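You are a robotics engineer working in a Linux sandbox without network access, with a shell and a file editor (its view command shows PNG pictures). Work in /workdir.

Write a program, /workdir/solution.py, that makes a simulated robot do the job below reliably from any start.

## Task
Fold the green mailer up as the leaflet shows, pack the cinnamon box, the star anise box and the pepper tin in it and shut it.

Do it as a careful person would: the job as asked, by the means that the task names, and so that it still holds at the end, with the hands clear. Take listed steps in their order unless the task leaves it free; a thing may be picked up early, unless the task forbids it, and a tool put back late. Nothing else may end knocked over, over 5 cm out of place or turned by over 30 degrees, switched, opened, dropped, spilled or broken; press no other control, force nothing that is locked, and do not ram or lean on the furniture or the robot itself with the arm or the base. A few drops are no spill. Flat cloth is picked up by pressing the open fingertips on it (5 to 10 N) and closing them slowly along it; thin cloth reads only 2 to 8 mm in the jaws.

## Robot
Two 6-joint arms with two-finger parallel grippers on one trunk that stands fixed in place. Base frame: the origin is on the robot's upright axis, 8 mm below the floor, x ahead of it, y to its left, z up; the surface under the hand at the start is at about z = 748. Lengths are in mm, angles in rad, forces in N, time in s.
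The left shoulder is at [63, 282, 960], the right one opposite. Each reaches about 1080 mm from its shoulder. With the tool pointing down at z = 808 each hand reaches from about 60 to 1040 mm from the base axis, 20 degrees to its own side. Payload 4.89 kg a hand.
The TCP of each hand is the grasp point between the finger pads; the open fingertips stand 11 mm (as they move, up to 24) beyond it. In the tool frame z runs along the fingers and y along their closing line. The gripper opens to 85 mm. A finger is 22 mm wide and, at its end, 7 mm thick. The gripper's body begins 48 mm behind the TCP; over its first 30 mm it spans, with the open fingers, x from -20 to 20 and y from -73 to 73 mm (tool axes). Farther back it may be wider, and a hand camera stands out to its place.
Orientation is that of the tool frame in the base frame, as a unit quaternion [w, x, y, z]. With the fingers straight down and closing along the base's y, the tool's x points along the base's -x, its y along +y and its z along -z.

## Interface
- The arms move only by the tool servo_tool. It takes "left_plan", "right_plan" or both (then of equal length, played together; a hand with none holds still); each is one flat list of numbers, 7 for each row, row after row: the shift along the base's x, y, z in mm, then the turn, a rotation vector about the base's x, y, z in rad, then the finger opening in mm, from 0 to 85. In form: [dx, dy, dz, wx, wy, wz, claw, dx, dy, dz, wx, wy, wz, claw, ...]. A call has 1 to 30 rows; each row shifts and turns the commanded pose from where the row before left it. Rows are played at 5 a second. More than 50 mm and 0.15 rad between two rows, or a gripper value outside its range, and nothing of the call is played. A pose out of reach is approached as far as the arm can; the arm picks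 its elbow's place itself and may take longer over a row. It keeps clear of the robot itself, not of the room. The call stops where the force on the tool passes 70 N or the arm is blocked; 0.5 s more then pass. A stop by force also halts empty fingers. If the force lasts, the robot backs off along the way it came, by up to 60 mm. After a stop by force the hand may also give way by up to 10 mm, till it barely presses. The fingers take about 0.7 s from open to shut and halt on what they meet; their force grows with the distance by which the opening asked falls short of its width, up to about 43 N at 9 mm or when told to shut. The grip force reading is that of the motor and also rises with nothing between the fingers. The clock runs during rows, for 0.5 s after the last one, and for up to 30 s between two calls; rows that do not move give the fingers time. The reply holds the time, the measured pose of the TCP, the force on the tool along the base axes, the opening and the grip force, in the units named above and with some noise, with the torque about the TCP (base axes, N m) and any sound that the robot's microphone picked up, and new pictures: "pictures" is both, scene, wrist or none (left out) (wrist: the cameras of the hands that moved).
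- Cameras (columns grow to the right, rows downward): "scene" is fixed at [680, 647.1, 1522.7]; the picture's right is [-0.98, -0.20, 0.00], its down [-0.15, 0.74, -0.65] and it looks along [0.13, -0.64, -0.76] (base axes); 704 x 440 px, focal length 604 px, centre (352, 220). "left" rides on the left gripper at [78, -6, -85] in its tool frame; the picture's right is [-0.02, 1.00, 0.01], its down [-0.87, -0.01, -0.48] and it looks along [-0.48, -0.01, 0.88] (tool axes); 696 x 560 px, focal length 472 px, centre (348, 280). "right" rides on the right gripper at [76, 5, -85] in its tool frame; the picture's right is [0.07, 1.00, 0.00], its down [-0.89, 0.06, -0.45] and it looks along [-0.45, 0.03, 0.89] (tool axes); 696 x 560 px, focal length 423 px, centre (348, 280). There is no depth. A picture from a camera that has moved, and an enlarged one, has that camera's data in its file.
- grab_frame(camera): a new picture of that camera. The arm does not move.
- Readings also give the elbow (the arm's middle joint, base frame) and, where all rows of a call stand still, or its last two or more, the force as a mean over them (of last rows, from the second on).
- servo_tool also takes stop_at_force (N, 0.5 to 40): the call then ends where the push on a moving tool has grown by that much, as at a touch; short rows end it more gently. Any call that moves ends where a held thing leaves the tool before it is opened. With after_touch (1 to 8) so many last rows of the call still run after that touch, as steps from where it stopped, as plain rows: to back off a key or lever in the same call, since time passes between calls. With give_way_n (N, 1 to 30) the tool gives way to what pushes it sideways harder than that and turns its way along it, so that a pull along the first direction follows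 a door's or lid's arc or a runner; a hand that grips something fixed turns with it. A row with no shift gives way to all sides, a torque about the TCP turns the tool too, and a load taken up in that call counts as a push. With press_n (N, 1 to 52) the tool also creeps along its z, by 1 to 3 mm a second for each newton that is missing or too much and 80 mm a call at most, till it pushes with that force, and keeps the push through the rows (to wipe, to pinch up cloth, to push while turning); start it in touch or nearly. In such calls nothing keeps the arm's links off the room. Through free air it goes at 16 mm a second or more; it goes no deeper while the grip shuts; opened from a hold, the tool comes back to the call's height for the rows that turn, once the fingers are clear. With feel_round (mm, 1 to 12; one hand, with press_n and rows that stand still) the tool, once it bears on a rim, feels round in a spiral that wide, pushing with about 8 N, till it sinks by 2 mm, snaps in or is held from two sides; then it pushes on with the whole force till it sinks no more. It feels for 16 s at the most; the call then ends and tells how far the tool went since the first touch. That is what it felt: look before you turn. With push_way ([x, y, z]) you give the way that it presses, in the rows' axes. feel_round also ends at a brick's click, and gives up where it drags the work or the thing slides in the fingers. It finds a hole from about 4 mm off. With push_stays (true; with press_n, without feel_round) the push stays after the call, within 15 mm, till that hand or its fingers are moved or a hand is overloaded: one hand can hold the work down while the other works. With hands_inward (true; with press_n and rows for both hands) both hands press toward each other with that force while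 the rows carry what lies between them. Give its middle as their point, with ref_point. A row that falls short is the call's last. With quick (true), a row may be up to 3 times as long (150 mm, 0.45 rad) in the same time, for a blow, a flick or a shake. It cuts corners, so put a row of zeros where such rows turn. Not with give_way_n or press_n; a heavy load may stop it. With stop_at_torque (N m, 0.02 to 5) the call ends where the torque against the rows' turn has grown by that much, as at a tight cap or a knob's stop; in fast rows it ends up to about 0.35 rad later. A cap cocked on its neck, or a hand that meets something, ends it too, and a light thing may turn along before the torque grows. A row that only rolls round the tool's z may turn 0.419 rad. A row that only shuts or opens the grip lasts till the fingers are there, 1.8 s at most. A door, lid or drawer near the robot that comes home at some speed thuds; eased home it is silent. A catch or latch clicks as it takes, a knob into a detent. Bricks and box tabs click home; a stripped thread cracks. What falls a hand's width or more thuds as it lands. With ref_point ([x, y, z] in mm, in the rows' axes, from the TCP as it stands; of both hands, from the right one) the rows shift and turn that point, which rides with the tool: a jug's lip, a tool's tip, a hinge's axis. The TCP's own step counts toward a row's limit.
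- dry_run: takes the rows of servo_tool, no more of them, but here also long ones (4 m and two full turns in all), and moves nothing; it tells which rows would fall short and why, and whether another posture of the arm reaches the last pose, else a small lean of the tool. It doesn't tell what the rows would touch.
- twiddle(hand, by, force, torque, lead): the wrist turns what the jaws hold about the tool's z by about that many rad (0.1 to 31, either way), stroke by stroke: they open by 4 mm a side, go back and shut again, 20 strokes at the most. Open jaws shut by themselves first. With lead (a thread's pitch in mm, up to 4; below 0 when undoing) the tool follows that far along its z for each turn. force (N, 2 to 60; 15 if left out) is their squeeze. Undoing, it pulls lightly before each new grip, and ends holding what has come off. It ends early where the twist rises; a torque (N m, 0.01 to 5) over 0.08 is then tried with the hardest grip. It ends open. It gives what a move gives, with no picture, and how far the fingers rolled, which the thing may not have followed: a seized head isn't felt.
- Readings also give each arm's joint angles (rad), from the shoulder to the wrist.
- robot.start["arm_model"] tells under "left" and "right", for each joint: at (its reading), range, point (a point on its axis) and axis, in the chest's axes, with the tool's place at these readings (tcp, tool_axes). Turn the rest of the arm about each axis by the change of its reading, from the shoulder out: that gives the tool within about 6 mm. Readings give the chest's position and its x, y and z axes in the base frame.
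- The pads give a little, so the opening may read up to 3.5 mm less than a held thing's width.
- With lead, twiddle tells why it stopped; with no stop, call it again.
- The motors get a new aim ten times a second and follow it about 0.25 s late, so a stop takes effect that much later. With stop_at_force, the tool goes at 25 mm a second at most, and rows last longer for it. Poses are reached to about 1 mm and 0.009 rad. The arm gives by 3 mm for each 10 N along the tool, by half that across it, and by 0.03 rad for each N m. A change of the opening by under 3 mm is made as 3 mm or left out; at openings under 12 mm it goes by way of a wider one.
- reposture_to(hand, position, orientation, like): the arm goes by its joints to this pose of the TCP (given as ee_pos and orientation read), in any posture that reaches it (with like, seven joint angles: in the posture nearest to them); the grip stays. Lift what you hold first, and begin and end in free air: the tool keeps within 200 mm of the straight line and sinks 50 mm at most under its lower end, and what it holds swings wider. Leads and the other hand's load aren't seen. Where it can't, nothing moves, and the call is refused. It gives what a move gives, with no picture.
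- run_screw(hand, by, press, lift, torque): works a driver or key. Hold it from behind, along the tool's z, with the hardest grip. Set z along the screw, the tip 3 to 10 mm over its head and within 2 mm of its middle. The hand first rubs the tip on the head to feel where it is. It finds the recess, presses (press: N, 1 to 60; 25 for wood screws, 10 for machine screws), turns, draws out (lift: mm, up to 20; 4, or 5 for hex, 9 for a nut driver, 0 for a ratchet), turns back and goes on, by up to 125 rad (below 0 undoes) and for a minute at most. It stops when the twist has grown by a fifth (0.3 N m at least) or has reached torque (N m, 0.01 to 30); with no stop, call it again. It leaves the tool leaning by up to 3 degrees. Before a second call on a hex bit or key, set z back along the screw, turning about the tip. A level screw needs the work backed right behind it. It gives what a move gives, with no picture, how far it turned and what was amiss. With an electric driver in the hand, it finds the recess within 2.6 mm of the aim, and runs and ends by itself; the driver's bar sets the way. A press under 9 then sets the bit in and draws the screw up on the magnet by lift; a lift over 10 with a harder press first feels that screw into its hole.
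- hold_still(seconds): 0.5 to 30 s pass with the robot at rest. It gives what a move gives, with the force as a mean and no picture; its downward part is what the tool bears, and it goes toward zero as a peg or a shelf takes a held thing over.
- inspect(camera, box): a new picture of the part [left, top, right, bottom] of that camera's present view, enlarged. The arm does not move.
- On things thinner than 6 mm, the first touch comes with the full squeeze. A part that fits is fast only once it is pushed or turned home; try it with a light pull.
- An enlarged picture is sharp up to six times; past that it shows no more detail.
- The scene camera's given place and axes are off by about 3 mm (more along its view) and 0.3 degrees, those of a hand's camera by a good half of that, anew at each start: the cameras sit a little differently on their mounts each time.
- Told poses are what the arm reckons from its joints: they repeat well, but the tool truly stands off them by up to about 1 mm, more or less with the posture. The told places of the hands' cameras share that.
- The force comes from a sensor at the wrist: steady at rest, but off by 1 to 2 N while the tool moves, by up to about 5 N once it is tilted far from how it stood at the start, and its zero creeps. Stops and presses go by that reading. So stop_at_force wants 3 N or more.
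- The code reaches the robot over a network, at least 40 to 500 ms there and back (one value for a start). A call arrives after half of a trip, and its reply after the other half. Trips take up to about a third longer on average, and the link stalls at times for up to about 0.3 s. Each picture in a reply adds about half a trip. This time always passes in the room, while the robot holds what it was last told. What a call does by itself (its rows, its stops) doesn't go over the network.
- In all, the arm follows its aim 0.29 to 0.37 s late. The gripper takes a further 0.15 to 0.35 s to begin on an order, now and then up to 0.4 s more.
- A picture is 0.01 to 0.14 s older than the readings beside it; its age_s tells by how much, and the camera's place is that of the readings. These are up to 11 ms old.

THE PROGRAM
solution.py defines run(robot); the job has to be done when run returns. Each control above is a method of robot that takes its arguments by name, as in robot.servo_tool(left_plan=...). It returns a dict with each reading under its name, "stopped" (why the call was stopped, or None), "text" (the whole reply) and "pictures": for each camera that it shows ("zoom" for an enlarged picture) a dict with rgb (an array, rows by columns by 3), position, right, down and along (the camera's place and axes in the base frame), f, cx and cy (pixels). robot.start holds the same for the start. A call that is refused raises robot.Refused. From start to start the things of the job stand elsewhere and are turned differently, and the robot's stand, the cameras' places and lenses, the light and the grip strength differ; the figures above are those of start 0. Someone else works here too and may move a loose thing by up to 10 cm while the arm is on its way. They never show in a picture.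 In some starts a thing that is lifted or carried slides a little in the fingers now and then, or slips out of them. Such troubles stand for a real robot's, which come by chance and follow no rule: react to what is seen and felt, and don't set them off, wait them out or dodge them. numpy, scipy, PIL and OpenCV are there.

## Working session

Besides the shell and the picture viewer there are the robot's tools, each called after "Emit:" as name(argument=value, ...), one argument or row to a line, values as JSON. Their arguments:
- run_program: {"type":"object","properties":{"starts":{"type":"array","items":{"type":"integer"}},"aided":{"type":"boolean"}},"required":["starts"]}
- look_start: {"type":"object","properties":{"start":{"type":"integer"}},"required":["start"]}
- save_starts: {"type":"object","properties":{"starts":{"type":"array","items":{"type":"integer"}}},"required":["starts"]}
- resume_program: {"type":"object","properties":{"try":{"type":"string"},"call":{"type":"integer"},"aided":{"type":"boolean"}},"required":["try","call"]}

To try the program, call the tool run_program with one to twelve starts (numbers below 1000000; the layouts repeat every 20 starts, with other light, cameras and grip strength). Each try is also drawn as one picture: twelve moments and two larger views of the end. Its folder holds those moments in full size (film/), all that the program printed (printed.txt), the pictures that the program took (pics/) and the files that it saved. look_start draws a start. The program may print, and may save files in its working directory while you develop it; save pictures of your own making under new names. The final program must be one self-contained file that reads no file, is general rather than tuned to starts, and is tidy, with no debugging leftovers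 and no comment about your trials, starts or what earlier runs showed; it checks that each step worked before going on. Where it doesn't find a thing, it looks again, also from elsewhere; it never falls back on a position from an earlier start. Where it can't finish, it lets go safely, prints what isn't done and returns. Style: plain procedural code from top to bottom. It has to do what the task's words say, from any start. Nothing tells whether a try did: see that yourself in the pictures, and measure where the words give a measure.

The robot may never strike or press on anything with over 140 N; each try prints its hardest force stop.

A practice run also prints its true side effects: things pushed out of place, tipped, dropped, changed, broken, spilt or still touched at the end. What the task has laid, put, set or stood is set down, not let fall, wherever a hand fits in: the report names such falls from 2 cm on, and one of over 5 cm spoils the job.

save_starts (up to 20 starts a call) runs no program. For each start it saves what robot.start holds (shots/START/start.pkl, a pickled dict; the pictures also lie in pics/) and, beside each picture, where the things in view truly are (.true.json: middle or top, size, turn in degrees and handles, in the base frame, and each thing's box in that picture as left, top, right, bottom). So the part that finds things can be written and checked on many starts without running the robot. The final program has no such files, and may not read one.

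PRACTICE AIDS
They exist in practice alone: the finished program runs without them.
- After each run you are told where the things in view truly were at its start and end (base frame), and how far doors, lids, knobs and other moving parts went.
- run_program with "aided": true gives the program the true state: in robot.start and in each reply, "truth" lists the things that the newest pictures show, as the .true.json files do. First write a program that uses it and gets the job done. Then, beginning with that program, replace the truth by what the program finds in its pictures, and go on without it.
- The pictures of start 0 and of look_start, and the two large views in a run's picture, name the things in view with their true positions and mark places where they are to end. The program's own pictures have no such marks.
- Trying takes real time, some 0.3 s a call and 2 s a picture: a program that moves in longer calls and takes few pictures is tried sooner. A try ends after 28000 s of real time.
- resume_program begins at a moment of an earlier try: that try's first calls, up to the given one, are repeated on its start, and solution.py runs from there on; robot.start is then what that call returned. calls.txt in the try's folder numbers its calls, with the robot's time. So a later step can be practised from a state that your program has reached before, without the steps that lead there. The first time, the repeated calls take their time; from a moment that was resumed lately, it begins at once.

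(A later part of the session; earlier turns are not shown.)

```bash
cd /workdir; cat src/e_spices.py src/g_run.py dev/hook.py dev/build.py
```

```text
# ---------------------------------------------------------------- handling the spices

def hand_for(place):
    return 1 if place[1] < box['y'] else -1


def go_over(s, pose):
    """Takes an empty hand to a pose by a way that lies above the open lid."""
    top = box['z'] + 2 * box['H'] + 2 * box['b'] + 45
    move({s: [(np.maximum(p[0], [-np.inf, -np.inf, top]), p[1], p[2]) for p in (aim[s], pose)] + [pose]}, wait=2)


def stand_by(s):
    pose = viewing(s, np.array([np.clip(box['x'], 480, 650), box['y'] - s * 320, box['z']]), 420, back=10)
    if np.linalg.norm(pose[0] - aim[s][0]) > 30:
        go_over(s, pose)


def seek(name):
    """Looks for a spice where it was last, then all over the table."""
    places = [frame(spices[name])[0]] if name in spices else []
    places += [np.array([np.clip(box['x'] + x, 400, 800), y, box['z']])
               for y in (-380, -150, 380, 150) for x in (0, 200)]
    for place in places:
        s = hand_for(place)
        stand_by(-s)
        go_over(s, viewing(s, np.clip(place, [330, -450, 0], [860, 450, np.inf]), 430))
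        if find_spice(name, snapshots([s])):
            return
    raise RuntimeError(f'the {name} was not found')


def packing_grip(name):
    """Where, in a spice's frame, the fingertips go, and how the tool leans to keep clear of the lid."""
    if name == CINNAMON:
        return np.array([15 - spices[name]['length'] / 2, 0, 8]), rot(Z, -90) @ tool(1, 0, -5, -90)
    return 9 * Z, rot(Z, -90) @ tool(1, 0, -22, -90)


def easy_grip(name):
    """A grip in the middle that brings the wrist neither too near to the shoulder nor too far from it."""
    def strain(lean):
        wrist = to_base(265 * np.array([cs(lean)[1], 0, 0]), spices[name])
        distance = np.hypot(wrist[0] - 63, abs(wrist[1]) - 282)
        return max(265 - distance, distance - 800, 0) + abs(lean + 5) / 2

    return 9 * Z, rot(Z, -90) @ tool(1, 0, min(range(-20, 21, 5), key=strain), -90)


def holding(s, name):
    return reading(s, 'gripper_width') > aim[s][2] + 1.2 and abs(reading(s, 'gripper_width') - spices[name]['width']) < 6


def pick(name, grip):
    """Picks a spice up from the table; gives the side of the hand that holds it, and the grip."""
    for _ in range(6):
        place = frame(spices[name])[0]
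        s = hand_for(place)
        stand_by(-s)
        go_over(s, viewing(s, place, 280))
        if not find_spice(name, snapshots([s])):
            seek(name)
            continue
        spice = spices[name]
        if np.linalg.norm(frame(spice)[0] - place) > 40:
            continue
        spice['yaw'] = 0 if name == TIN else wrap(spice['yaw'] - s * 45, 180) + s * 45
        tips, lean = grip(name)
        position, axes, width = at(tips, lean, spice['width'], spice)
        move({s: [(position + z * Z, axes, width + 26) for z in (110, 25)]}, wait=2)
        if find_spice(name, snapshots([s])) and np.linalg.norm(frame(spices[name])[0] - frame(spice)[0]) > 6:
            continue
        spices[name] = spice
        if move({s: (position, axes, width + 26)}, step=5, stop_at_force=6):
            move({s: opened(s, width - 4)}, wait=4)
            if holding(s, name) and move({s: shifted(s, 36 * Z)}, step=12, carrying=True) and holding(s, name):
                spice['width'] = measured(s)[2]
                return s, tips, lean
        move({s: opened(s, width + 26)}, wait=2)
    raise RuntimeError(f'the {name} could not be picked up')


def carry(s, name, way, step=30):
    """Carries a spice; where it slips out, notes the place and gives False."""
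    kept = move({s: way}, step=step, wait=2, carrying=True) and holding(s, name)
    if not kept:
        spices[name]['x'], spices[name]['y'], _ = measured(s)[0]
    return kept


def clearance(points, site):
    """How far points lie outside the way of the blank to its site and the room that folding needs."""
    a, b, H = sizes()
    x, y, _ = from_base(points, site).T
    beside = np.maximum(abs(x) - (a + 2 * H + 90), y - 125 - outward(site))
    swept = np.vstack([face for place in course(site, wrap(site['yaw'] - box['yaw'])) for face in mailer_faces(place)])
    hull = cv2.convexHull(np.float32(np.vstack([swept] + mailer_faces(box))[:, :2]))
    outside = [-cv2.pointPolygonTest(hull, (float(p[0]), float(p[1])), True) - 15 for p in points]
    return np.min([beside, abs(x) - (a + H + 90), outside], 0)


def outward(site):
    """How far a mailer that lies too near the robot is pushed away once its lid is up."""
    return np.clip(460 - site['x'], 0, 85)


def free_place(name, site, known, pictures):
    """The handiest bare place on the table that is out of the way."""
    here = frame(spices[name])[0]
    places = np.array([[site['x'] + x, site['y'] - hand_for(here) * y, box['z']]
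                       for x in range(-80, 281, 20) for y in range(260, 441, 15)])
    cost = np.linalg.norm(places - here, axis=1) / 20 + np.maximum(abs(places[:, 1]) - 370, 0) / 3
    cost += 3 * np.maximum(spices[name]['width'] / 2 + 20 - clearance(places, site), 0)
    cost += np.maximum(45 - table_margin(places, known), 0) + 3 * np.maximum(abs(places[:, 0] - 655) - 195, 0)
    for other in spices.keys() - {name}:
        cost += 3 * np.maximum(105 - np.linalg.norm(places - frame(spices[other])[0], axis=1), 0)
    patches = places[:, None] + [(x, y, 0) for x in range(-60, 61, 3) for y in range(-45, 46, 3)]
    foreign = np.linalg.norm(patches - here, axis=2) > spices[name]['length'] / 2 + 25
    roughness = []
    for picture in pictures:
        image = cv2.GaussianBlur(np.log(picture['rgb'].astype(np.float32) + 6), (0, 0), 1)
        edges = np.float32(cv2.morphologyEx(image, cv2.MORPH_GRADIENT, np.ones((5, 5))).max(2) > 0.12)
        roughness.append((sample(np.maximum(edges, picture['hidden']), project(picture, patches), 1.0) * foreign).mean(1))
    return places[np.argmin(cost + np.minimum(600 * np.min(roughness, 0), 60))]


def put_aside(name, site, known, pictures):
    """Moves a spice that lies in the way to a free place."""
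    for _ in range(5):
        spice = spices[name]
        if spice['x'] > 435 and clearance(np.vstack(spice['faces'](spice)), site).min() > 0:
            return
        x, y, z = free_place(name, site, known, pictures)
        s, tips, axes = pick(name, easy_grip)
        goal = {**spices[name], 'x': x, 'y': y, 'yaw': 0}
        if carry(s, name, [at(tips + z * Z, axes, aim[s][2], goal) for z in (36, 15)]):
            move({s: shifted(s, -18 * Z)}, step=2, stop_at_force=4)
            spices[name] = goal
        move({s: opened(s, goal['width'] + 26)}, wait=2)
        seek(name)
    raise RuntimeError(f'the {name} could not be put aside')


def berth(name):
    """Where in the mailer a spice is to lie: anise and pepper at the back of the two ends, clear of
    the lid's wings, and the cinnamon between them."""
    a, b, H = sizes()
    anise, tin, cinnamon = (spices[other]['width'] for other in (ANISE, TIN, CINNAMON))
    spare = 2 * a - anise - tin - cinnamon - 43
    right, left = a - 19.5 - 0.3 * spare - anise, 14 + 0.35 * spare + tin - a
    if name == CINNAMON:
        return np.array([(left + right) / 2, 4, 3])
    if name == TIN:
        return np.array([left - tin / 2, b - 7 - tin / 2, 3])
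    return np.array([right + anise / 2, b - 7 - spices[name]['length'] / 2, 3])


def pack(name):
    """Lays a spice in the mailer. Near an end the hand leans away from the wall."""
    a, b, H = sizes()
    end = {ANISE: 1, TIN: -1, CINNAMON: 0}[name]
    for _ in range(5):
        look()
        s, tips, axes = pick(name, packing_grip)
        width, opening = spices[name]['width'], aim[s][2]
        tips, axes = rot(Z, 90) @ tips, rot(Z, 90) @ axes
        tilt, half = rot(Y, -end * 22), end * width / 2 * X

        def above(x, y, z):
            return at(berth(name) - half + tilt @ (tips + half) + [-end * x, y, z], tilt @ axes, opening)

        x, y, _ = fingertips(s)
        x = s * max(s * x, a + 170)
        if carry(s, name, [at([x, y, 45], axes, opening), at([x, 0, 45], axes, opening),
                           at([s * (a + 110), -15, H + 35], axes, opening),
                           above(15, -20, H + 30), above(15, 0, H + 10)]):
            snapshots([s])
            if carry(s, name, above(0, 0, 22), step=10):
                move({s: above(0, 0, -2)}, step=2, stop_at_force=4)
                move({s: opened(s, width + 3)}, wait=2)
                move({s: opened(s, width + 9)}, wait=2)
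                move({s: shifted(s, -70 * (tilt @ axes)[:, 2])}, step=8)
                move({s: viewing(s, to_base([0, 0, 0], box), 380)}, wait=2)
                snapshots([s])
                return
    raise RuntimeError(f'the {name} kept slipping out')


# ---------------------------------------------------------------- the job

def prepare(attempt):
    """Finds everything, clears the spices out of the way and lays the blank square to the robot."""
    pictures = survey()
    look()
    for name in LOOKS:
        if not find_spice(name, pictures):
            seek(name)
    known = np.vstack([face for thing in (box, *spices.values()) for face in thing['faces'](thing)])
    site = choose_site(known)
    for name in sorted(LOOKS, key=lambda name: -abs(spices[name]['y'])):
        put_aside(name, site, known, pictures)
    look()
    slide_to(site)
    return True


def make_room(attempt):
    slide_to({**box, 'x': box['x'] + outward(box), 'y': np.clip(box['y'], -30, 30), 'yaw': -90})
    return True


def pack_spice(attempt, name):
    pack(name)
    return True


STEPS = [('lay out the blank', prepare),
         ('lift the front wall', prise_front_wall),
         ('crease the back wall', crease_back_wall),
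         ('raise the lid', raise_lid),
         ('make room for the hands', make_room),
         ('stand the back wall up', stand_back_wall),
         ('stand the front wall up', stand_front_wall),
         ('fold the right ears in', fold_ears, 1),
         ('fold the left ears in', fold_ears, -1),
         ('lift the left side', prise_side, -1),
         ('roll and lock the left side', roll_side, -1),
         ('lift the right side', prise_side, 1),
         ('roll and lock the right side', roll_side, 1),
         (f'pack the {ANISE}', pack_spice, ANISE),
         (f'pack the {TIN}', pack_spice, TIN),
         (f'pack the {CINNAMON}', pack_spice, CINNAMON),
         ('look', lambda attempt: look() or True),
         ('fold the right wing', fold_wing, 1),
         ('fold the tuck flap', fold_flap),
         ('fold the left wing', fold_wing, -1),
         ('shut the lid', shut_lid)]


def run(robot):
    link.update(robot=robot, reply=robot.start, clicks=0)
    aim.update({s: measured(s) for s in SIDES})
    for number, (title, step, *arguments) in enumerate(STEPS):
        if not any(step(attempt, *arguments) for attempt in range(1)):
            print('Not done:', ', '.join(entry[0] for entry in STEPS[number:]))
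            return


# ======== development add-on
import pickle as _pk, sys as _sys, traceback as _tb
np.set_printoptions(precision=1, suppress=True, linewidth=200)
def _log(*a):
    with open('log.txt', 'a') as f: print(*a, file=f)
_T = {}; _seen = {}; _n = [0]; _ab = lambda n: ''.join(w[0] for w in n.split()); _f = lambda v: ' '.join('%.0f' % x for x in v)
def _note(r):
    _T.update({t['name'].replace('green mailer ', ''): t for t in r.get('truth', [])})
_call = call
def call(control, **k):
    r = _call(control, **k); _note(r); _n[0] += 1
    fr = _sys._getframe(1)
    while fr.f_code.co_name in ('move', 'rise', 'carry'): fr = fr.f_back
    now = {_ab(n): t['now'] for n, t in sorted(_T.items()) if 'now' in t}
    ch = {a: v for a, v in now.items() if abs(v - _seen.get(a, 0)) > 1.5}; _seen.update(ch); m = _T.get('green mailer')
    o = '. %d %s:%d t=%.0f ' % (_n[0], fr.f_code.co_name, fr.f_lineno - fr.f_code.co_firstlineno, r['time'])
    o += ' '.join('%s[%s] w%.1f F[%s]' % (SIDES[s][0].upper(), _f(fingertips(s)), measured(s)[2], _f(force(s))) for s in SIDES if f'{SIDES[s]}_plan' in k or np.linalg.norm(force(s)) > 8)
    o += ' ' + ' '.join('%s=%.0f' % kv for kv in ch.items())
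    if m: o += ' box %s %.0f%s' % (_f(from_base(np.array(m['centre']), box)[:2]), wrap(m['yaw'] - box['yaw']), ' tilt %d' % m['tilt'] if m['tilt'] else '')
    _log(o)
    odd = [l[:170] for l in r['text'].split('\n') if not re.match('time|left_|right_|chest|left joints|right joints|stop|hardest', l)]
    if odd: _log('  !', _n[0], fr.f_code.co_name, odd)
    if r['stopped']: _log('. !' if 'stop_at_force' in k or 'left the tool' in r['stopped'] else '  !', _n[0], fr.f_code.co_name, r['stopped'][:110])
    return r
def snapshots(sides):
    out = []
    for s in sides:
        r = link['robot'].grab_frame(camera=SIDES[s]); _note(r); _n[0] += 1; out += pictures_of(r)
        _pk.dump(dict(box=_plain(box), spices={n: _plain(v) for n, v in spices.items()}, T=_T, pose=measured(s), by=_sys._getframe(1).f_code.co_name), open('snap%03d.pkl' % _n[0], 'wb'))
    return out
_plain = lambda d: {k: v if isinstance(v, str) else float(v) for k, v in d.items() if k != 'faces'}
def _errs():
    m = _T.get('green mailer')
    if not m: return 'at %s ' % _f([box['x'], box['y'], box['yaw']])
    return 'err %s %.0f ' % (_f(from_base(np.array(m['centre']), box)[:2]), wrap(m['yaw'] - box['yaw'])) + ' '.join('%s %.0f/%.0f' % (_ab(n), box[n], _T[n]['now']) for n in HINGES if n in _T and abs(box[n] - _T[n]['now']) > 12)
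def _wrap(title, step):
    def inner(attempt, *a):
        open('states.txt', 'a').write(repr((title, attempt, _n[0], _plain(box), {n: _plain(v) for n, v in spices.items()}, {s: float(aim[s][2]) for s in SIDES})) + '\n')
        n0 = _n[0]; before = dict(_seen); b0 = dict(box); ok = None
        try: ok = step(attempt, *a)
        except Exception as e:
            _log('  EXC', repr(e)[:160], [(f.name, f.lineno) for f in _tb.extract_tb(e.__traceback__)][1:]); raise
        finally:
            ch = ' '.join('%s=%.0f' % (k, v) for k, v in _seen.items() if abs(v - before.get(k, 0)) > 3) if _T else ' '.join('%s~%.0f' % (_ab(k), box[k]) for k in HINGES if abs(box[k] - b0.get(k, 0)) > 6)
            _log('%s%s @%d t=%.0f' % (step.__name__, ''.join(' %s' % x for x in a), n0, link['reply']['time']), '' if ok else 'FAILED', ch, '|', _errs())
            if step.__name__ == 'prepare' and _T:
                m = _T['green mailer']; Hs = [np.linalg.norm(np.subtract(_T[n]['pivot'], m['centre'])) for n in ('left wall top', 'right wall top') if n in _T]
                _log('  at', _f([box['x'], box['y'], box['yaw']]), 'abH', np.array(sizes()), 'true', np.array([*np.array(m['size'][:2]) / 2, np.mean(Hs) - m['size'][0] / 2]), 'dz %.1f' % (box['z'] - m['foot_top_z'][0]))
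            if step.__name__ == 'pack_spice' and a[0] in _T:
                m = _T['green mailer']; t = _T[a[0]]; _log('  lies', _f((np.subtract(t['centre'], m['centre'])) @ rot(Z, m['yaw'])), 'yaw %.0f' % wrap(t['yaw'] - m['yaw'] - 90, 180), 'tilt', t['tilt'], 'aim', _f(berth(a[0])), 'w %.1f/%.0f' % (spices[a[0]]['width'], t['size'][1]))
        return ok
    return inner
_run = run
def run(robot):
    _note(robot.start)
    if _RESUME:
        title, _, _n[0], b, sp, w = _RESUME; box.update(b, faces=mailer_faces)
        spices.update({n: dict(v, faces=tin_faces if n == TIN else carton_faces) for n, v in sp.items()})
        del STEPS[:[e[0] for e in STEPS].index(title)]
    if _LAST: del STEPS[[_LAST in e[0] for e in STEPS].index(True) + 1:]
    STEPS[:] = [(t, _wrap(t, f), *a) for t, f, *a in STEPS]
    _run(robot)
"""build.py [final] | [last=<title part>] [from=<run number>:<title part>]"""
import sys,glob
A=dict(a.split('=') if '=' in a else (a,1) for a in sys.argv[1:])
src=''.join(open(f).read() for f in sorted(glob.glob('/workdir/src/*.py')))
if 'final' not in A:
    res=None
    if 'from' in A:
        n,t=A['from'].split(':'); d=glob.glob('/workdir/runs/%03d_*'%int(n))[0]
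        res=[e for e in map(eval,open(d+'/states.txt')) if t in e[0]][int(A.get('try',0))]; print('resume',d.split('/')[-1],'call',res[2])
    src+=open('/workdir/dev/hook.py').read()+'_RESUME = %r\n_LAST = %r\n'%(res,A.get('last'))
open('/workdir/solution.py','w').write(src); compile(src,'s','exec')
```

```bash
cd /workdir; cat src/f_fold.py
```

```text
# ---------------------------------------------------------------- folding

def prise_front_wall(attempt):
    a, b, H = sizes()
    holder, finger = tool(-1, 40, 0, 0), tool(1, 0, 0, -90)
    move({-1: at([15, 10, 70], holder), 1: at([25, -b - H - 17, 70], finger)})
    press({-1: (20, 10, holder, 0)}, 50)
    prise(1, np.array([25, -b, 1.5]), -Y, H, finger, 32 + 3 * attempt, 60)
    box['front wall'] = 30
    look('front wall')
    return box['front wall'] > 18


def crease_back_wall(attempt):
    """Holds the back wall down and swings the base up by the front wall, so that the lid comes off the table."""
    a, b, H = sizes()
    holder, pinch = tool(-1, 40, 5, 0), tool(1, 15, 0, 0)

    def swung(angle):
        c, n = cs(angle)
        return at([35, b - 2 * b * c, H - 27 + 2 * b * n], pinch)

    move({-1: at([-45, b + H - 18, 25], holder), 1: at([35, -b - H + 15, H + 30], pinch, 60)})
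    press({-1: (-45, b + H - 18, holder, 0)}, 40)
    move({1: [at([35, y - b, z], pinch, 60) for y, z in ((20 - H, 12), (35 - H, 14), (0, H - 27))]}, step=10)
    move({1: swung(0)}, wait=4)
    move({1: [swung(angle) for angle in range(10, 61, 10)]}, step=10)
    call('hold_still', seconds=4)
    move({1: [swung(angle) for angle in (50, 40, 32)]}, step=10)
    move({-1: shifted(-1, 30 * Z)}, step=10)
    move({-1: [at([-70, b + H - 18, 140], holder), at([-110, 0, 160], holder)]})
    move({1: [swung(angle) for angle in (20, 10, 0)]}, step=15)
    move({1: at([35, -b, H - 27], pinch, 60)}, wait=4)
    move({1: at([35, -b - 10, H + 30], pinch, 60)})
    box.update({'front wall': 50, 'back wall': 30})
    look('back wall', 'front wall')
    return box['back wall'] > 18


def under_wing(s, angle, aside=0):
    """The pose in which a finger pushes the lid, and with it the back wall, by a wing."""
    a, b, H = sizes()
    return behind(np.array([s * (a + H - 43 + aside), b, 1.5]), Y, Z, angle, H + 62, tool(s, 50, 0, -90))


def raise_lid(attempt):
    holder = tool(-1, 30, -5, -90)
    move({-1: at([-60, 0, 110], holder), 1: [at([box['a'] + 80, 0, 110], tool(1, 50, 0, -90)), under_wing(1, 15, 40)]})
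    press({-1: (-55, 0, holder, 0)}, 35)
    move({1: [under_wing(1, angle) for angle in range(15, 91, 15)]}, step=12)
    call('hold_still', seconds=5)
    move({1: [under_wing(1, angle) for angle in (75, 60, 40)] + [under_wing(1, 40, 50)]}, step=20)
    box['back wall'] = 50
    look('back wall')
    return box['back wall'] > 38


def hold_left_side():
    a, b, H = sizes()
    holder = tool(-1, 30, 0, 0)
    move({-1: at([-a - H - 25, 0, 100], holder, 66)})
    press({-1: (-a - H - 25, 0, holder, 66)}, 45)


def stand_back_wall(attempt):
    """Card springs back by almost half, so the wall is bent far over and held there."""
    a, b, H = sizes()

    def over(angles):
        return [behind(np.array([30, b, 1.5]), Y, Z, angle, H - 10, tool(1, 25, 0, -90)) for angle in angles]

    hold_left_side()
    move({1: [at([a + 80, 0, 110], tool(1, 50, 0, -90)), under_wing(1, 32, 45), under_wing(1, 32)]})
    move({1: [under_wing(1, angle) for angle in range(40, 116, 15)] + over([125, 138, 150, 160])}, step=12, wait=2)
    call('hold_still', seconds=15 + 5 * attempt)
    move({1: over([145, 130, 115]) + [under_wing(1, 100), under_wing(1, 85), under_wing(1, 80, 50)]}, step=20)
    box.update({'back wall': 92, 'left back ear': -25, 'right back ear': -25})
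    look('back wall', 'left back ear', 'right back ear')
    return box['back wall'] > 78


def stand_front_wall(attempt):
    a, b, H = sizes()

    def before(angle, radius=H - 14):
        return behind(np.array([25, -b, 1.5]), -Y, Z, angle, radius, tool(1, 20, -15, -90))

    hold_left_side()
    move({1: [before(50, H + 60), before(25, H + 20)]})
    move({1: [before(35, H - 4)] + [before(angle) for angle in range(45, 151, 15)]}, step=7, wait=2)
    call('hold_still', seconds=15 + 5 * attempt)
    move({1: [before(angle) for angle in range(150, 74, -15)] + [before(70, H + 30)]}, step=12)
    box.update({'front wall': 85, 'left front ear': -15, 'right front ear': -15})
    look('front wall', 'left front ear', 'right front ear')
    return box['front wall'] > 72


def hold_front_wall(s):
    """Pinches the front wall upright and presses the mailer on the table by it."""
    a, b, H = sizes()
    axes, x = tool(s, 42, 0, 0), s * (a - 56)
    move({s: [at([x, -b - 3, H + 30], axes, 50), at([x, -b - 3, H - 15], axes, 50)]}, step=30, wait=1)
    move({s: at([x, -b, H - 15], axes)}, wait=4)
    move({s: shifted(s, -9 * Z)}, step=2, wait=1)
    box['front wall'] = 90


def let_go(s):
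    move({s: shifted(s, 8 * Z)}, step=4)
    move({s: opened(s, 30)}, wait=3)
    move({s: [shifted(s, 30 * Z), shifted(s, [0, -30, 35])]}, step=20)


def fold_ear(attempt, s, end):
    """Sweeps an ear of the back wall (end 1) or the front wall (end -1) round, flat against its wall."""
    a, b, H = sizes()

    def sweep(angle, radius=b - 20, height=0):
        if end > 0:
            axes = tool(s, np.interp(angle, [80, 140], [60, 15]), np.interp(angle, [30, 90], [0, -27]), -90)
            height += np.interp(angle, [80, 140], [16, 7])
        else:
            axes = tool(s, 15, np.interp(angle, [100, 150], [0, 8]), -90)
            height += 15
        hinge = np.array([s * (a - 3.6), end * b, height + extent(axes, -Z)])
        return behind(hinge, s * X, -end * Y, angle, radius, axes)

    move({s: [sweep(10 * end, b + 45, 60), sweep(-15, b + 40, 10), sweep(-50, b + 25), sweep(-52)]})
    move({s: [sweep(angle) for angle in (*range(-30, 151, 20), 165, 179 + 5 * end)]}, step=8, wait=5 + 10 * attempt)
    move({s: [sweep(angle) for angle in (150, 125, 100, 75)] + [sweep(70, height=H + 10)]}, step=15)


def fold_ears(attempt, s):
    ears = {1: f'{SIDES[s]} back ear', -1: f'{SIDES[s]} front ear'}
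    hold_front_wall(-s)
    for end, ear in ears.items():
        if box[ear] < 65:
            fold_ear(attempt, s, end)
            box[ear] = 90
    let_go(-s)
    look(*ears.values())
    return min(box[ear] for ear in ears.values()) >= 65


def prise_side(attempt, s):
    a, b, H = sizes()
    finger = tool(s, 0, 0, 0)
    hold_front_wall(-s)
    move({s: at([s * (a + 2 * H + 22), -25, H + 10], finger)})
    prise(s, np.array([s * (a + H + 7.3), -25, 1.5]), s * X, H - 2.1, finger, 22 + 2 * attempt, 58)
    let_go(-s)
    box.update({f'{SIDES[s]} wall top': 15, f'{SIDES[s]} inner wall': 15})
    look(f'{SIDES[s]} inner wall')
    return sum(box[f'{SIDES[s]} {part}'] for part in ('outer wall', 'wall top', 'inner wall')) > 14


def roll_side(attempt, s):
    """Stands a side wall up, rolls its inner wall over the ears and squeezes it till its tab clicks home."""
    a, b, H = sizes()
    out, upright = s * X, tool(s, 0, -16, -90)

    def toward(angle):
        return cs(angle)[0] * out + cs(angle)[1] * Z

    def inner(wall, angle, radius, opening=0, lean=0):
        """A finger behind the inner wall, which points at an angle while the outer wall stands at another."""
        axes, way = tool(s, lean, -16, -90), toward(angle + 90)
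        inward = -axes[:, 1] * np.sign(axes[:, 1] @ out)
        tips = a * out + 1.5 * Z + H * toward(wall) + 7.3 * toward(min(0.4 * wall + 0.6 * angle, 180))
        tips += radius * toward(angle) - inward * opening / 2
        tips -= way * (1.5 + max(0, 6.5 * inward @ way, (12.5 * inward - 7 * axes[:, 2]) @ way))
        tips[2] = max(tips[2], 2 + extent(axes, -Z))
        return at(tips, axes, opening)

    def outer(angle, radius):
        return behind(a * out + 1.5 * Z, out, Z, angle, radius, tool(s, np.clip(90 - angle, 0, 40), -16, -90))

    def at_rim(x, z, opening=0):
        return at([s * (a + x), 0, H + z], upright, opening)

    hold_front_wall(-s)
    move({s: [at([s * (a + 80), 0, 110], tool(s, 50, 0, -90)), under_wing(s, 58, 45), under_wing(s, 58)]})
    move({s: [under_wing(s, angle) for angle in (70, 82, 92)]}, step=12, wait=3)
    move({s: [under_wing(s, 80), under_wing(s, 78, 45)]}, step=12)
    move({s: [at([s * (a + 2 * H + 25), 0, z], tool(s, 40, -16, -90)) for z in (100, 30)] + [inner(0, 10, H + 18, 0, 40)]})
    move({s: [inner(0, 25, H - 10, 0, 40), inner(2, 42, 28, 0, 40), inner(15, 57, 28, 0, 40), inner(30, 72, 28, 0, 35)]},
         step=6)
    move({s: [inner(wall, wall + 42, 28, 0, 35) for wall in (45, 60, 75, 85, 70, 55, 40)]}, step=9, wait=1)
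    move({s: [outer(35, H + 35), outer(25, H + 15)] + [outer(angle, H) for angle in (30, 45, 60, 75)]
          + [outer(90, H + 8)]}, step=8, wait=1)
    move({s: [at_rim(2.5, 15), at_rim(-6.5, 9), at_rim(-8.5, 2.5), at_rim(-7.5, -6)]}, step=4, wait=5)
    move({s: [at_rim(-7, 5), at_rim(10, 16), at_rim(48, 18), inner(40, 105, 24, 60)]}, step=12, wait=2)
    move({s: [inner(*place, 60) for place in ((48, 125, 24), (70, 152, 26), (90, 175, 30), (90, 200, 34))]},
         step=7, wait=1)
    move({s: [inner(90, angle, 34, 34 * cs(angle - 180)[0] + 10.3 + play)
              for angle, play in ((205, 10), (210, 3), (220, 1), (230, 1))]}, step=4)
    clicks = link['clicks']
    move({s: [inner(90, 240, 35, 28.5), at_rim(-11.5, -38, 26), at_rim(-10.5, -44, 24)]}, step=5)
    for opening in (19, 14, 9, 3):
        move({s: at_rim(1.5 - max(opening, 10.3) / 2, -44, opening)}, wait=5)
    call('hold_still', seconds=1)
    move({s: opened(s, 35)}, wait=4)
    rise([s], H + 25)
    let_go(-s)
    parts = [f'{SIDES[s]} {part}' for part in ('outer wall', 'wall top', 'inner wall', 'front ear', 'back ear')]
    box.update(dict.fromkeys(parts + ['back wall'], 90))
    look(parts[0], parts[2])
    return box[parts[0]] > 80


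def fold_wing(attempt, s):
    """Sweeps a wing round with one finger, then squeezes it against the lid."""
    a, b, H = sizes()
    axes, wing = tool(s, 65, 0, 0), f'{SIDES[s]} lid wing'
    front_finger = FINGERTIPS[FINGERTIPS[:, 1] * axes[1, 1] < 0]

    def sweep(angle, radius=H - 22):
        c, n = cs(angle)
        way = -c * Y - n * s * X
        tips = np.array([s * (a - 11), b + (H - 4) / 2, H + 54]) + radius * (c * s * X - n * Y)
        return at(tips - way * (1.5 + max((front_finger @ (way @ axes)).max(), 11 * abs(axes[:, 0] @ way))), axes, H - 4)

    def squeeze(x, y, opening):
        return at([s * (a - x), b - y, H + 54], axes, opening)

    hold_middle(-s)
    move({s: [sweep(0, H + 23), sweep(-25, H + 23), sweep(-30)]})
    move({s: [sweep(angle) for angle in (-10, 15, 40, 65, 90, 110)] + [squeeze(36, 12, 36)]}, step=7)
    move({s: [squeeze(40, 5, 18), squeeze(40, 2, 0)]}, step=3, wait=2 + 5 * attempt)
    move({s: [squeeze(36, 12, 36), sweep(100), sweep(60), sweep(30, H + 23)]}, step=9)
    let_go(-s)
    box[wing] = 95
    look(wing)
    return box[wing] > 85


def hold_middle(s):
    a, b, H = sizes()
    axes = tool(s, 20, 0, 0)
    move({s: [at([0, -b - 30, H + 25], axes, 30), at([0, -b, H + 15], axes, 30), at([0, -b, H - 25], axes, 30)]},
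         step=30, wait=1)
    move({s: at([0, -b, H - 25], axes)}, wait=4)
    move({s: shifted(s, -6 * Z)}, step=2, wait=1)


def flap_frame(opening, fold):
    """The tuck flap's hinge and axes (Z along it, Y outward) with the lid open and the flap folded so far."""
    a, b, H = sizes()
    c, n = cs(opening)
    return np.array([0, b - (2 * b - 3.5) * c, H + 1.5 + (2 * b - 3.5) * n]), rot(X, 90 - opening + fold)


def fold_flap(attempt):
    """Pinches the tuck flap and folds it while the lid leans back, which keeps the wrist off the table."""
    a, b, H = sizes()
    pinch = tool(1, 45, 0, 0)

    def holding_flap(opening, fold, jaws=0, away=0):
        hinge, axes = flap_frame(opening, fold)
        return at(hinge + axes @ ([a - 52, 0, H - 34] - away * pinch[:, 2]), axes @ pinch, jaws)

    hold_front_wall(-1)
    move({1: [at([a + 90, 0, H + 2 * b + 60], pinch, 50), holding_flap(90, 0, 50, 70), holding_flap(90, 0, 50)]},
         step=25, wait=1)
    move({1: holding_flap(90, 0)}, wait=4)
    move({1: [holding_flap(90 + 0.4 * fold, fold) for fold in range(20, 101, 20)]}, step=8, wait=3)
    call('hold_still', seconds=8)
    move({1: [holding_flap(110, 65), holding_flap(85, 55)]}, step=10, wait=1)
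    move({1: holding_flap(85, 55, 40)}, wait=3)
    move({1: holding_flap(85, 55, 40, 60)}, step=15)
    let_go(-1)
    box['tuck flap'] = 55
    look('tuck flap', 'lid')
    return box['tuck flap'] > 35


def shut_lid(attempt):
    """One hand backs the mailer; the other straddles lid and flap, tucks the flap in and presses the lid home."""
    a, b, H = sizes()
    upright, backing = tool(1, 0, 0, 0), tool(-1, 35, 25, -45)

    def on_flap(opening, fold, radius):
        hinge, axes = flap_frame(opening, fold)
        return hinge + axes @ [0, 1.5, radius]

    def leading(opening, fold, radius=30):
        return at(on_flap(opening, fold, radius) + 29 * Y, upright, 58)

    def straddling(opening, fold, radius):
        front, rear = on_flap(opening, fold, radius), on_flap(opening, 0, -36)
        _, run, climb = rear - front
        return at((front + rear) / 2, tool(1, 0, -np.degrees(np.arctan2(climb, run)), 0), np.hypot(run, climb))

    y = b + 1.5 + extent(backing, -Y)
    move({1: [at([a + 40, 40, 2 * H + 2 * b + 25], upright, 58), leading(90, 10, 50), leading(92, 40)],
          -1: at([-a - 90, y + 25, H], backing)})
    move({1: [leading(92, 60, 28), leading(80, 75), leading(68, 82), leading(50, 85)]}, step=6)
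    move({-1: [at([5, y + 25, H - 15], backing), at([5, y - 1, H - 15], backing)]}, step=20)
    for place in ((42, 98, H - 26), (36, 112, H - 24), (30, 114, H - 24), (23, 109, H - 29)):
        move({1: straddling(*place)}, step=5, wait=2)
    for opening in (19, 12, 6, 0, -4):
        move({1: at(on_flap(opening, 0, -36) - 21 * Y, upright, 42)}, step=4, wait=3)
    call('hold_still', seconds=3)
    move({1: shifted(1, 60 * Z), -1: shifted(-1, 25 * Y)}, step=8)
    move({1: shifted(1, [80, 0, 40]), -1: shifted(-1, [-60, 0, 100])})
    box.update({'lid': 90, 'tuck flap': 90})
    look('lid', 'tuck flap')
    return True
```

```bash
cd /workdir; ls runs | tail -5; cat dev/last.sh; for d in runs/042_*; do echo $d; ls $d | tr '\n' ' '; echo; done | cut -c1-400
```

```text
039_start9
040_start9
042_start41
042_start45
042_start50
cd /workdir; for d in $(ls -d runs/*|tail -${1:-1}); do echo "== $d"; grep -v '^\. ' $d/log.txt; done
runs/042_start41
calls.txt film film.png log.txt pics printed.txt snap002.pkl snap003.pkl snap005.pkl snap006.pkl snap008.pkl snap009.pkl snap016.pkl snap017.pkl snap020.pkl snap022.pkl snap030.pkl snap033.pkl snap035.pkl snap043.pkl snap046.pkl snap048.pkl snap056.pkl snap059.pkl snap060.pkl snap069.pkl snap070.pkl snap079.pkl snap080.pkl solution.py states.txt 
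runs/042_start45
calls.txt film film.png log.txt pics printed.txt snap002.pkl snap003.pkl snap005.pkl snap006.pkl snap008.pkl snap009.pkl snap016.pkl snap017.pkl snap020.pkl snap022.pkl snap030.pkl snap033.pkl snap035.pkl snap043.pkl snap046.pkl snap048.pkl snap056.pkl snap059.pkl snap060.pkl solution.py states.txt 
runs/042_start50
calls.txt film film.png log.txt pics printed.txt snap002.pkl snap003.pkl snap005.pkl snap006.pkl snap008.pkl snap009.pkl snap016.pkl snap017.pkl snap020.pkl snap022.pkl snap030.pkl snap033.pkl snap035.pkl snap043.pkl snap046.pkl snap048.pkl snap056.pkl snap059.pkl snap060.pkl snap069.pkl snap070.pkl snap087.pkl snap088.pkl snap106.pkl snap107.pkl snap119.pkl snap120.pkl snap134.pkl snap135.pkl sna
```

```bash
cd /workdir; for d in runs/042_*41*; do tail -32 $d/log.txt | cut -c1-200; done; echo; for d in runs/042_*45*; do tail -16 $d/log.txt | cut -c1-220; done
```

```text
. 53 put_aside:10 t=103 L[305 110 9] w42.8 F[-0 -1 1]  box -0 -0 -0
. ! 53 put_aside stopped in row 10 (left hand): the force on the tool changed by as much as was asked; the commanded pose now l
. 54 put_aside:12 t=105 L[304 110 14] w68.8 F[-0 -1 1]  box -0 -0 -0
. 55 go_over:3 t=108 L[253 193 293] w85.0 F[0 -1 -0]  box -0 -0 -0
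. 57 look:2 t=109 R[-357 -32 266] w85.0 F[-0 0 -0] L[253 193 293] w85.0 F[0 -1 0]  box -0 -0 -0
. 58 look:6 t=112 R[-203 29 245] w85.0 F[-1 -1 1] L[72 201 245] w85.0 F[1 0 2]  box -0 -0 -0
. 61 holds:4 t=116 R[-43 -75 24] w0.0 F[-0 0 0] L[41 85 25] w0.0 F[0 -1 1]  box -0 -0 -0
. 62 press:2 t=118 R[-42 -75 10] w0.0 F[0 -0 1] L[42 85 10] w0.0 F[1 -1 1]  box -0 -0 -0
. 63 press:7 t=120 R[-42 -74 4] w0.0 F[-1 1 5] L[41 85 4] w0.0 F[0 0 4]  box -0 -0 -0
. 64 press:7 t=121 R[-42 -74 4] w0.0 F[-3 2 13] L[41 85 4] w0.0 F[0 3 13]  box -0 -0 -0
. 65 slide_to:11 t=128 R[-138 51 4] w0.0 F[-0 -6 12] L[33 107 4] w0.0 F[1 6 14]  box -52 57 -32
. 66 slide_to:11 t=130 R[-147 79 4] w0.0 F[-1 -6 13] L[33 90 3] w0.0 F[0 7 14]  box -59 58 -43
. 67 look:2 t=132 R[-42 -75 73] w0.0 F[-0 -1 0] L[41 85 74] w0.0 F[1 -0 -1]  box 23 -10 17
. 68 look:6 t=135 R[-94 -157 257] w84.9 F[0 -1 1] L[-106 171 257] w85.0 F[1 1 0]  box 23 -10 17
. 71 holds:4 t=140 R[23 -82 25] w0.0 F[-0 -0 1] L[-24 92 25] w0.0 F[1 0 0]  box 0 -0 -0
. 72 press:2 t=141 R[23 -82 11] w0.0 F[-0 0 -0] L[-24 92 11] w0.0 F[0 -0 1]  box 0 -0 -0
. 73 press:7 t=144 R[23 -82 4] w0.0 F[-1 0 4] L[-24 92 4] w0.0 F[-0 0 5]  box 0 -0 -0
. 74 press:7 t=145 R[23 -82 4] w0.0 F[-3 0 12] L[-24 92 4] w0.0 F[-1 1 12]  box 0 -0 -0
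. 75 press:7 t=146 R[23 -82 4] w0.0 F[-3 0 12] L[-24 92 4] w0.0 F[-2 2 14]  box 0 -0 -0
. 76 slide_to:11 t=153 R[-96 -32 4] w0.0 F[4 -7 12] L[27 99 4] w0.0 F[-4 5 15]  box -25 15 -41
. 77 look:2 t=155 R[23 -82 74] w0.0 F[0 -0 1] L[-24 91 73] w0.0 F[0 0 -1]  box 21 4 19
. 78 look:6 t=158 R[49 -174 259] w85.0 F[-0 -0 1] L[-184 58 259] w85.0 F[1 0 -0]  box 21 4 19
. 81 holds:4 t=163 R[75 -45 25] w0.0 F[-0 0 1] L[-76 55 25] w0.0 F[0 0 1]  box -0 -1 0
. 82 press:2 t=164 R[76 -45 10] w0.0 F[-0 0 0] L[-76 55 11] w0.0 F[0 1 1]  box -0 -1 0
. 83 press:7 t=166 R[76 -45 4] w0.0 F[-0 -0 6] L[-76 55 4] w0.0 F[-0 1 5]  box -0 -1 0
. 84 press:7 t=168 R[76 -45 4] w0.0 F[-2 -2 12] L[-76 55 4] w0.0 F[-1 1 12]  box -0 -1 0
. 85 press:7 t=169 R[76 -45 4] w0.0 F[-2 -2 15] L[-76 55 4] w0.0 F[-2 1 14]  box -0 -1 0
. 86 slide_to:11 t=171 R[63 -48 5] w0.0 F[-0 -0 0] L[-83 58 5] w0.0 F[1 -1 4]  box -9 -0 -3
  ! 86 slide_to stopped in row 6 (left hand): the force on the tool passed its limit at 70 N (the readings are from after the 
  EXC RuntimeError('stopped in row 6 (left hand): the force on the tool passed its limit at 70 N (the readings are from after the stop); the commanded pose is now the [('prepare', 1108), ('slide_to', 
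prepare @0 t=171 FAILED  | err -9 -0 -3 
  at 565 -57 -26 abH [94.1 55.5 54.6] true [93.5 55.5 54.9] dz -0.9

. 58 look:6 t=115 R[165 -59 269] w85.0 F[-0 -0 1] L[-165 -56 268] w85.0 F[-0 -0 -0]  box -0 0 -0
prepare @0 t=115   | err -0 -0 -0 
  at 354 35 -90 abH [91.2 51.3 54.3] true [90.5 51.  55. ] dz -1.3
. 61 prise_front_wall:3 t=118 R[25 -122 70] w0.0 F[1 0 1] L[15 10 70] w0.0 F[-0 -1 -1]  box -0 -0 -0
. 62 press:2 t=120 L[20 10 16] w0.0 F[0 -1 -1]  box -0 -0 -0
. 63 press:7 t=123 L[20 10 10] w0.0 F[0 -3 17]  box -0 -0 -0
. 64 press:7 t=125 L[20 10 10] w0.0 F[-0 -7 46]  box -0 -0 -0
. 65 prise:6 t=127 R[25 -123 8] w0.0 F[0 0 -0] L[20 10 10] w0.0 F[0 -6 46]  box -0 -0 -0
. 66 prise:8 t=129 R[25 -123 -2] w0.0 F[0 -0 2] L[20 10 10] w0.0 F[0 -6 46]  box -0 -0 -0
. 67 prise:12 t=131 R[24 -119 -3] w0.0 F[-1 -16 3] L[20 10 10] w0.0 F[1 2 45]  box -0 -0 -0
. 68 prise:12 t=133 R[24 -119 -3] w0.0 F[-3 -25 4] L[20 10 10] w0.0 F[2 12 42]  box -0 -0 -0
. 69 prise:12 t=134 R[24 -119 -3] w0.0 F[-4 -31 5] L[19 9 10] w0.0 F[2 14 42]  box -0 -1 -0
. 70 prise:17 t=136 R[26 -117 4] w0.0 F[0 0 1]  box 1 2 1
  ! 70 prise stopped in row 6 (left hand): the force on the tool passed its limit at 70 N (the readings are from after the 
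  EXC RuntimeError('stopped in row 6 (left hand): the force on the tool passed its limit at 70 N (the readings are from after the stop); the commanded pose is now the [('prise_front_wall', 791), ('prise', 270), ('move', 
prise_front_wall @60 t=136 FAILED  | err 1 2 1 
```

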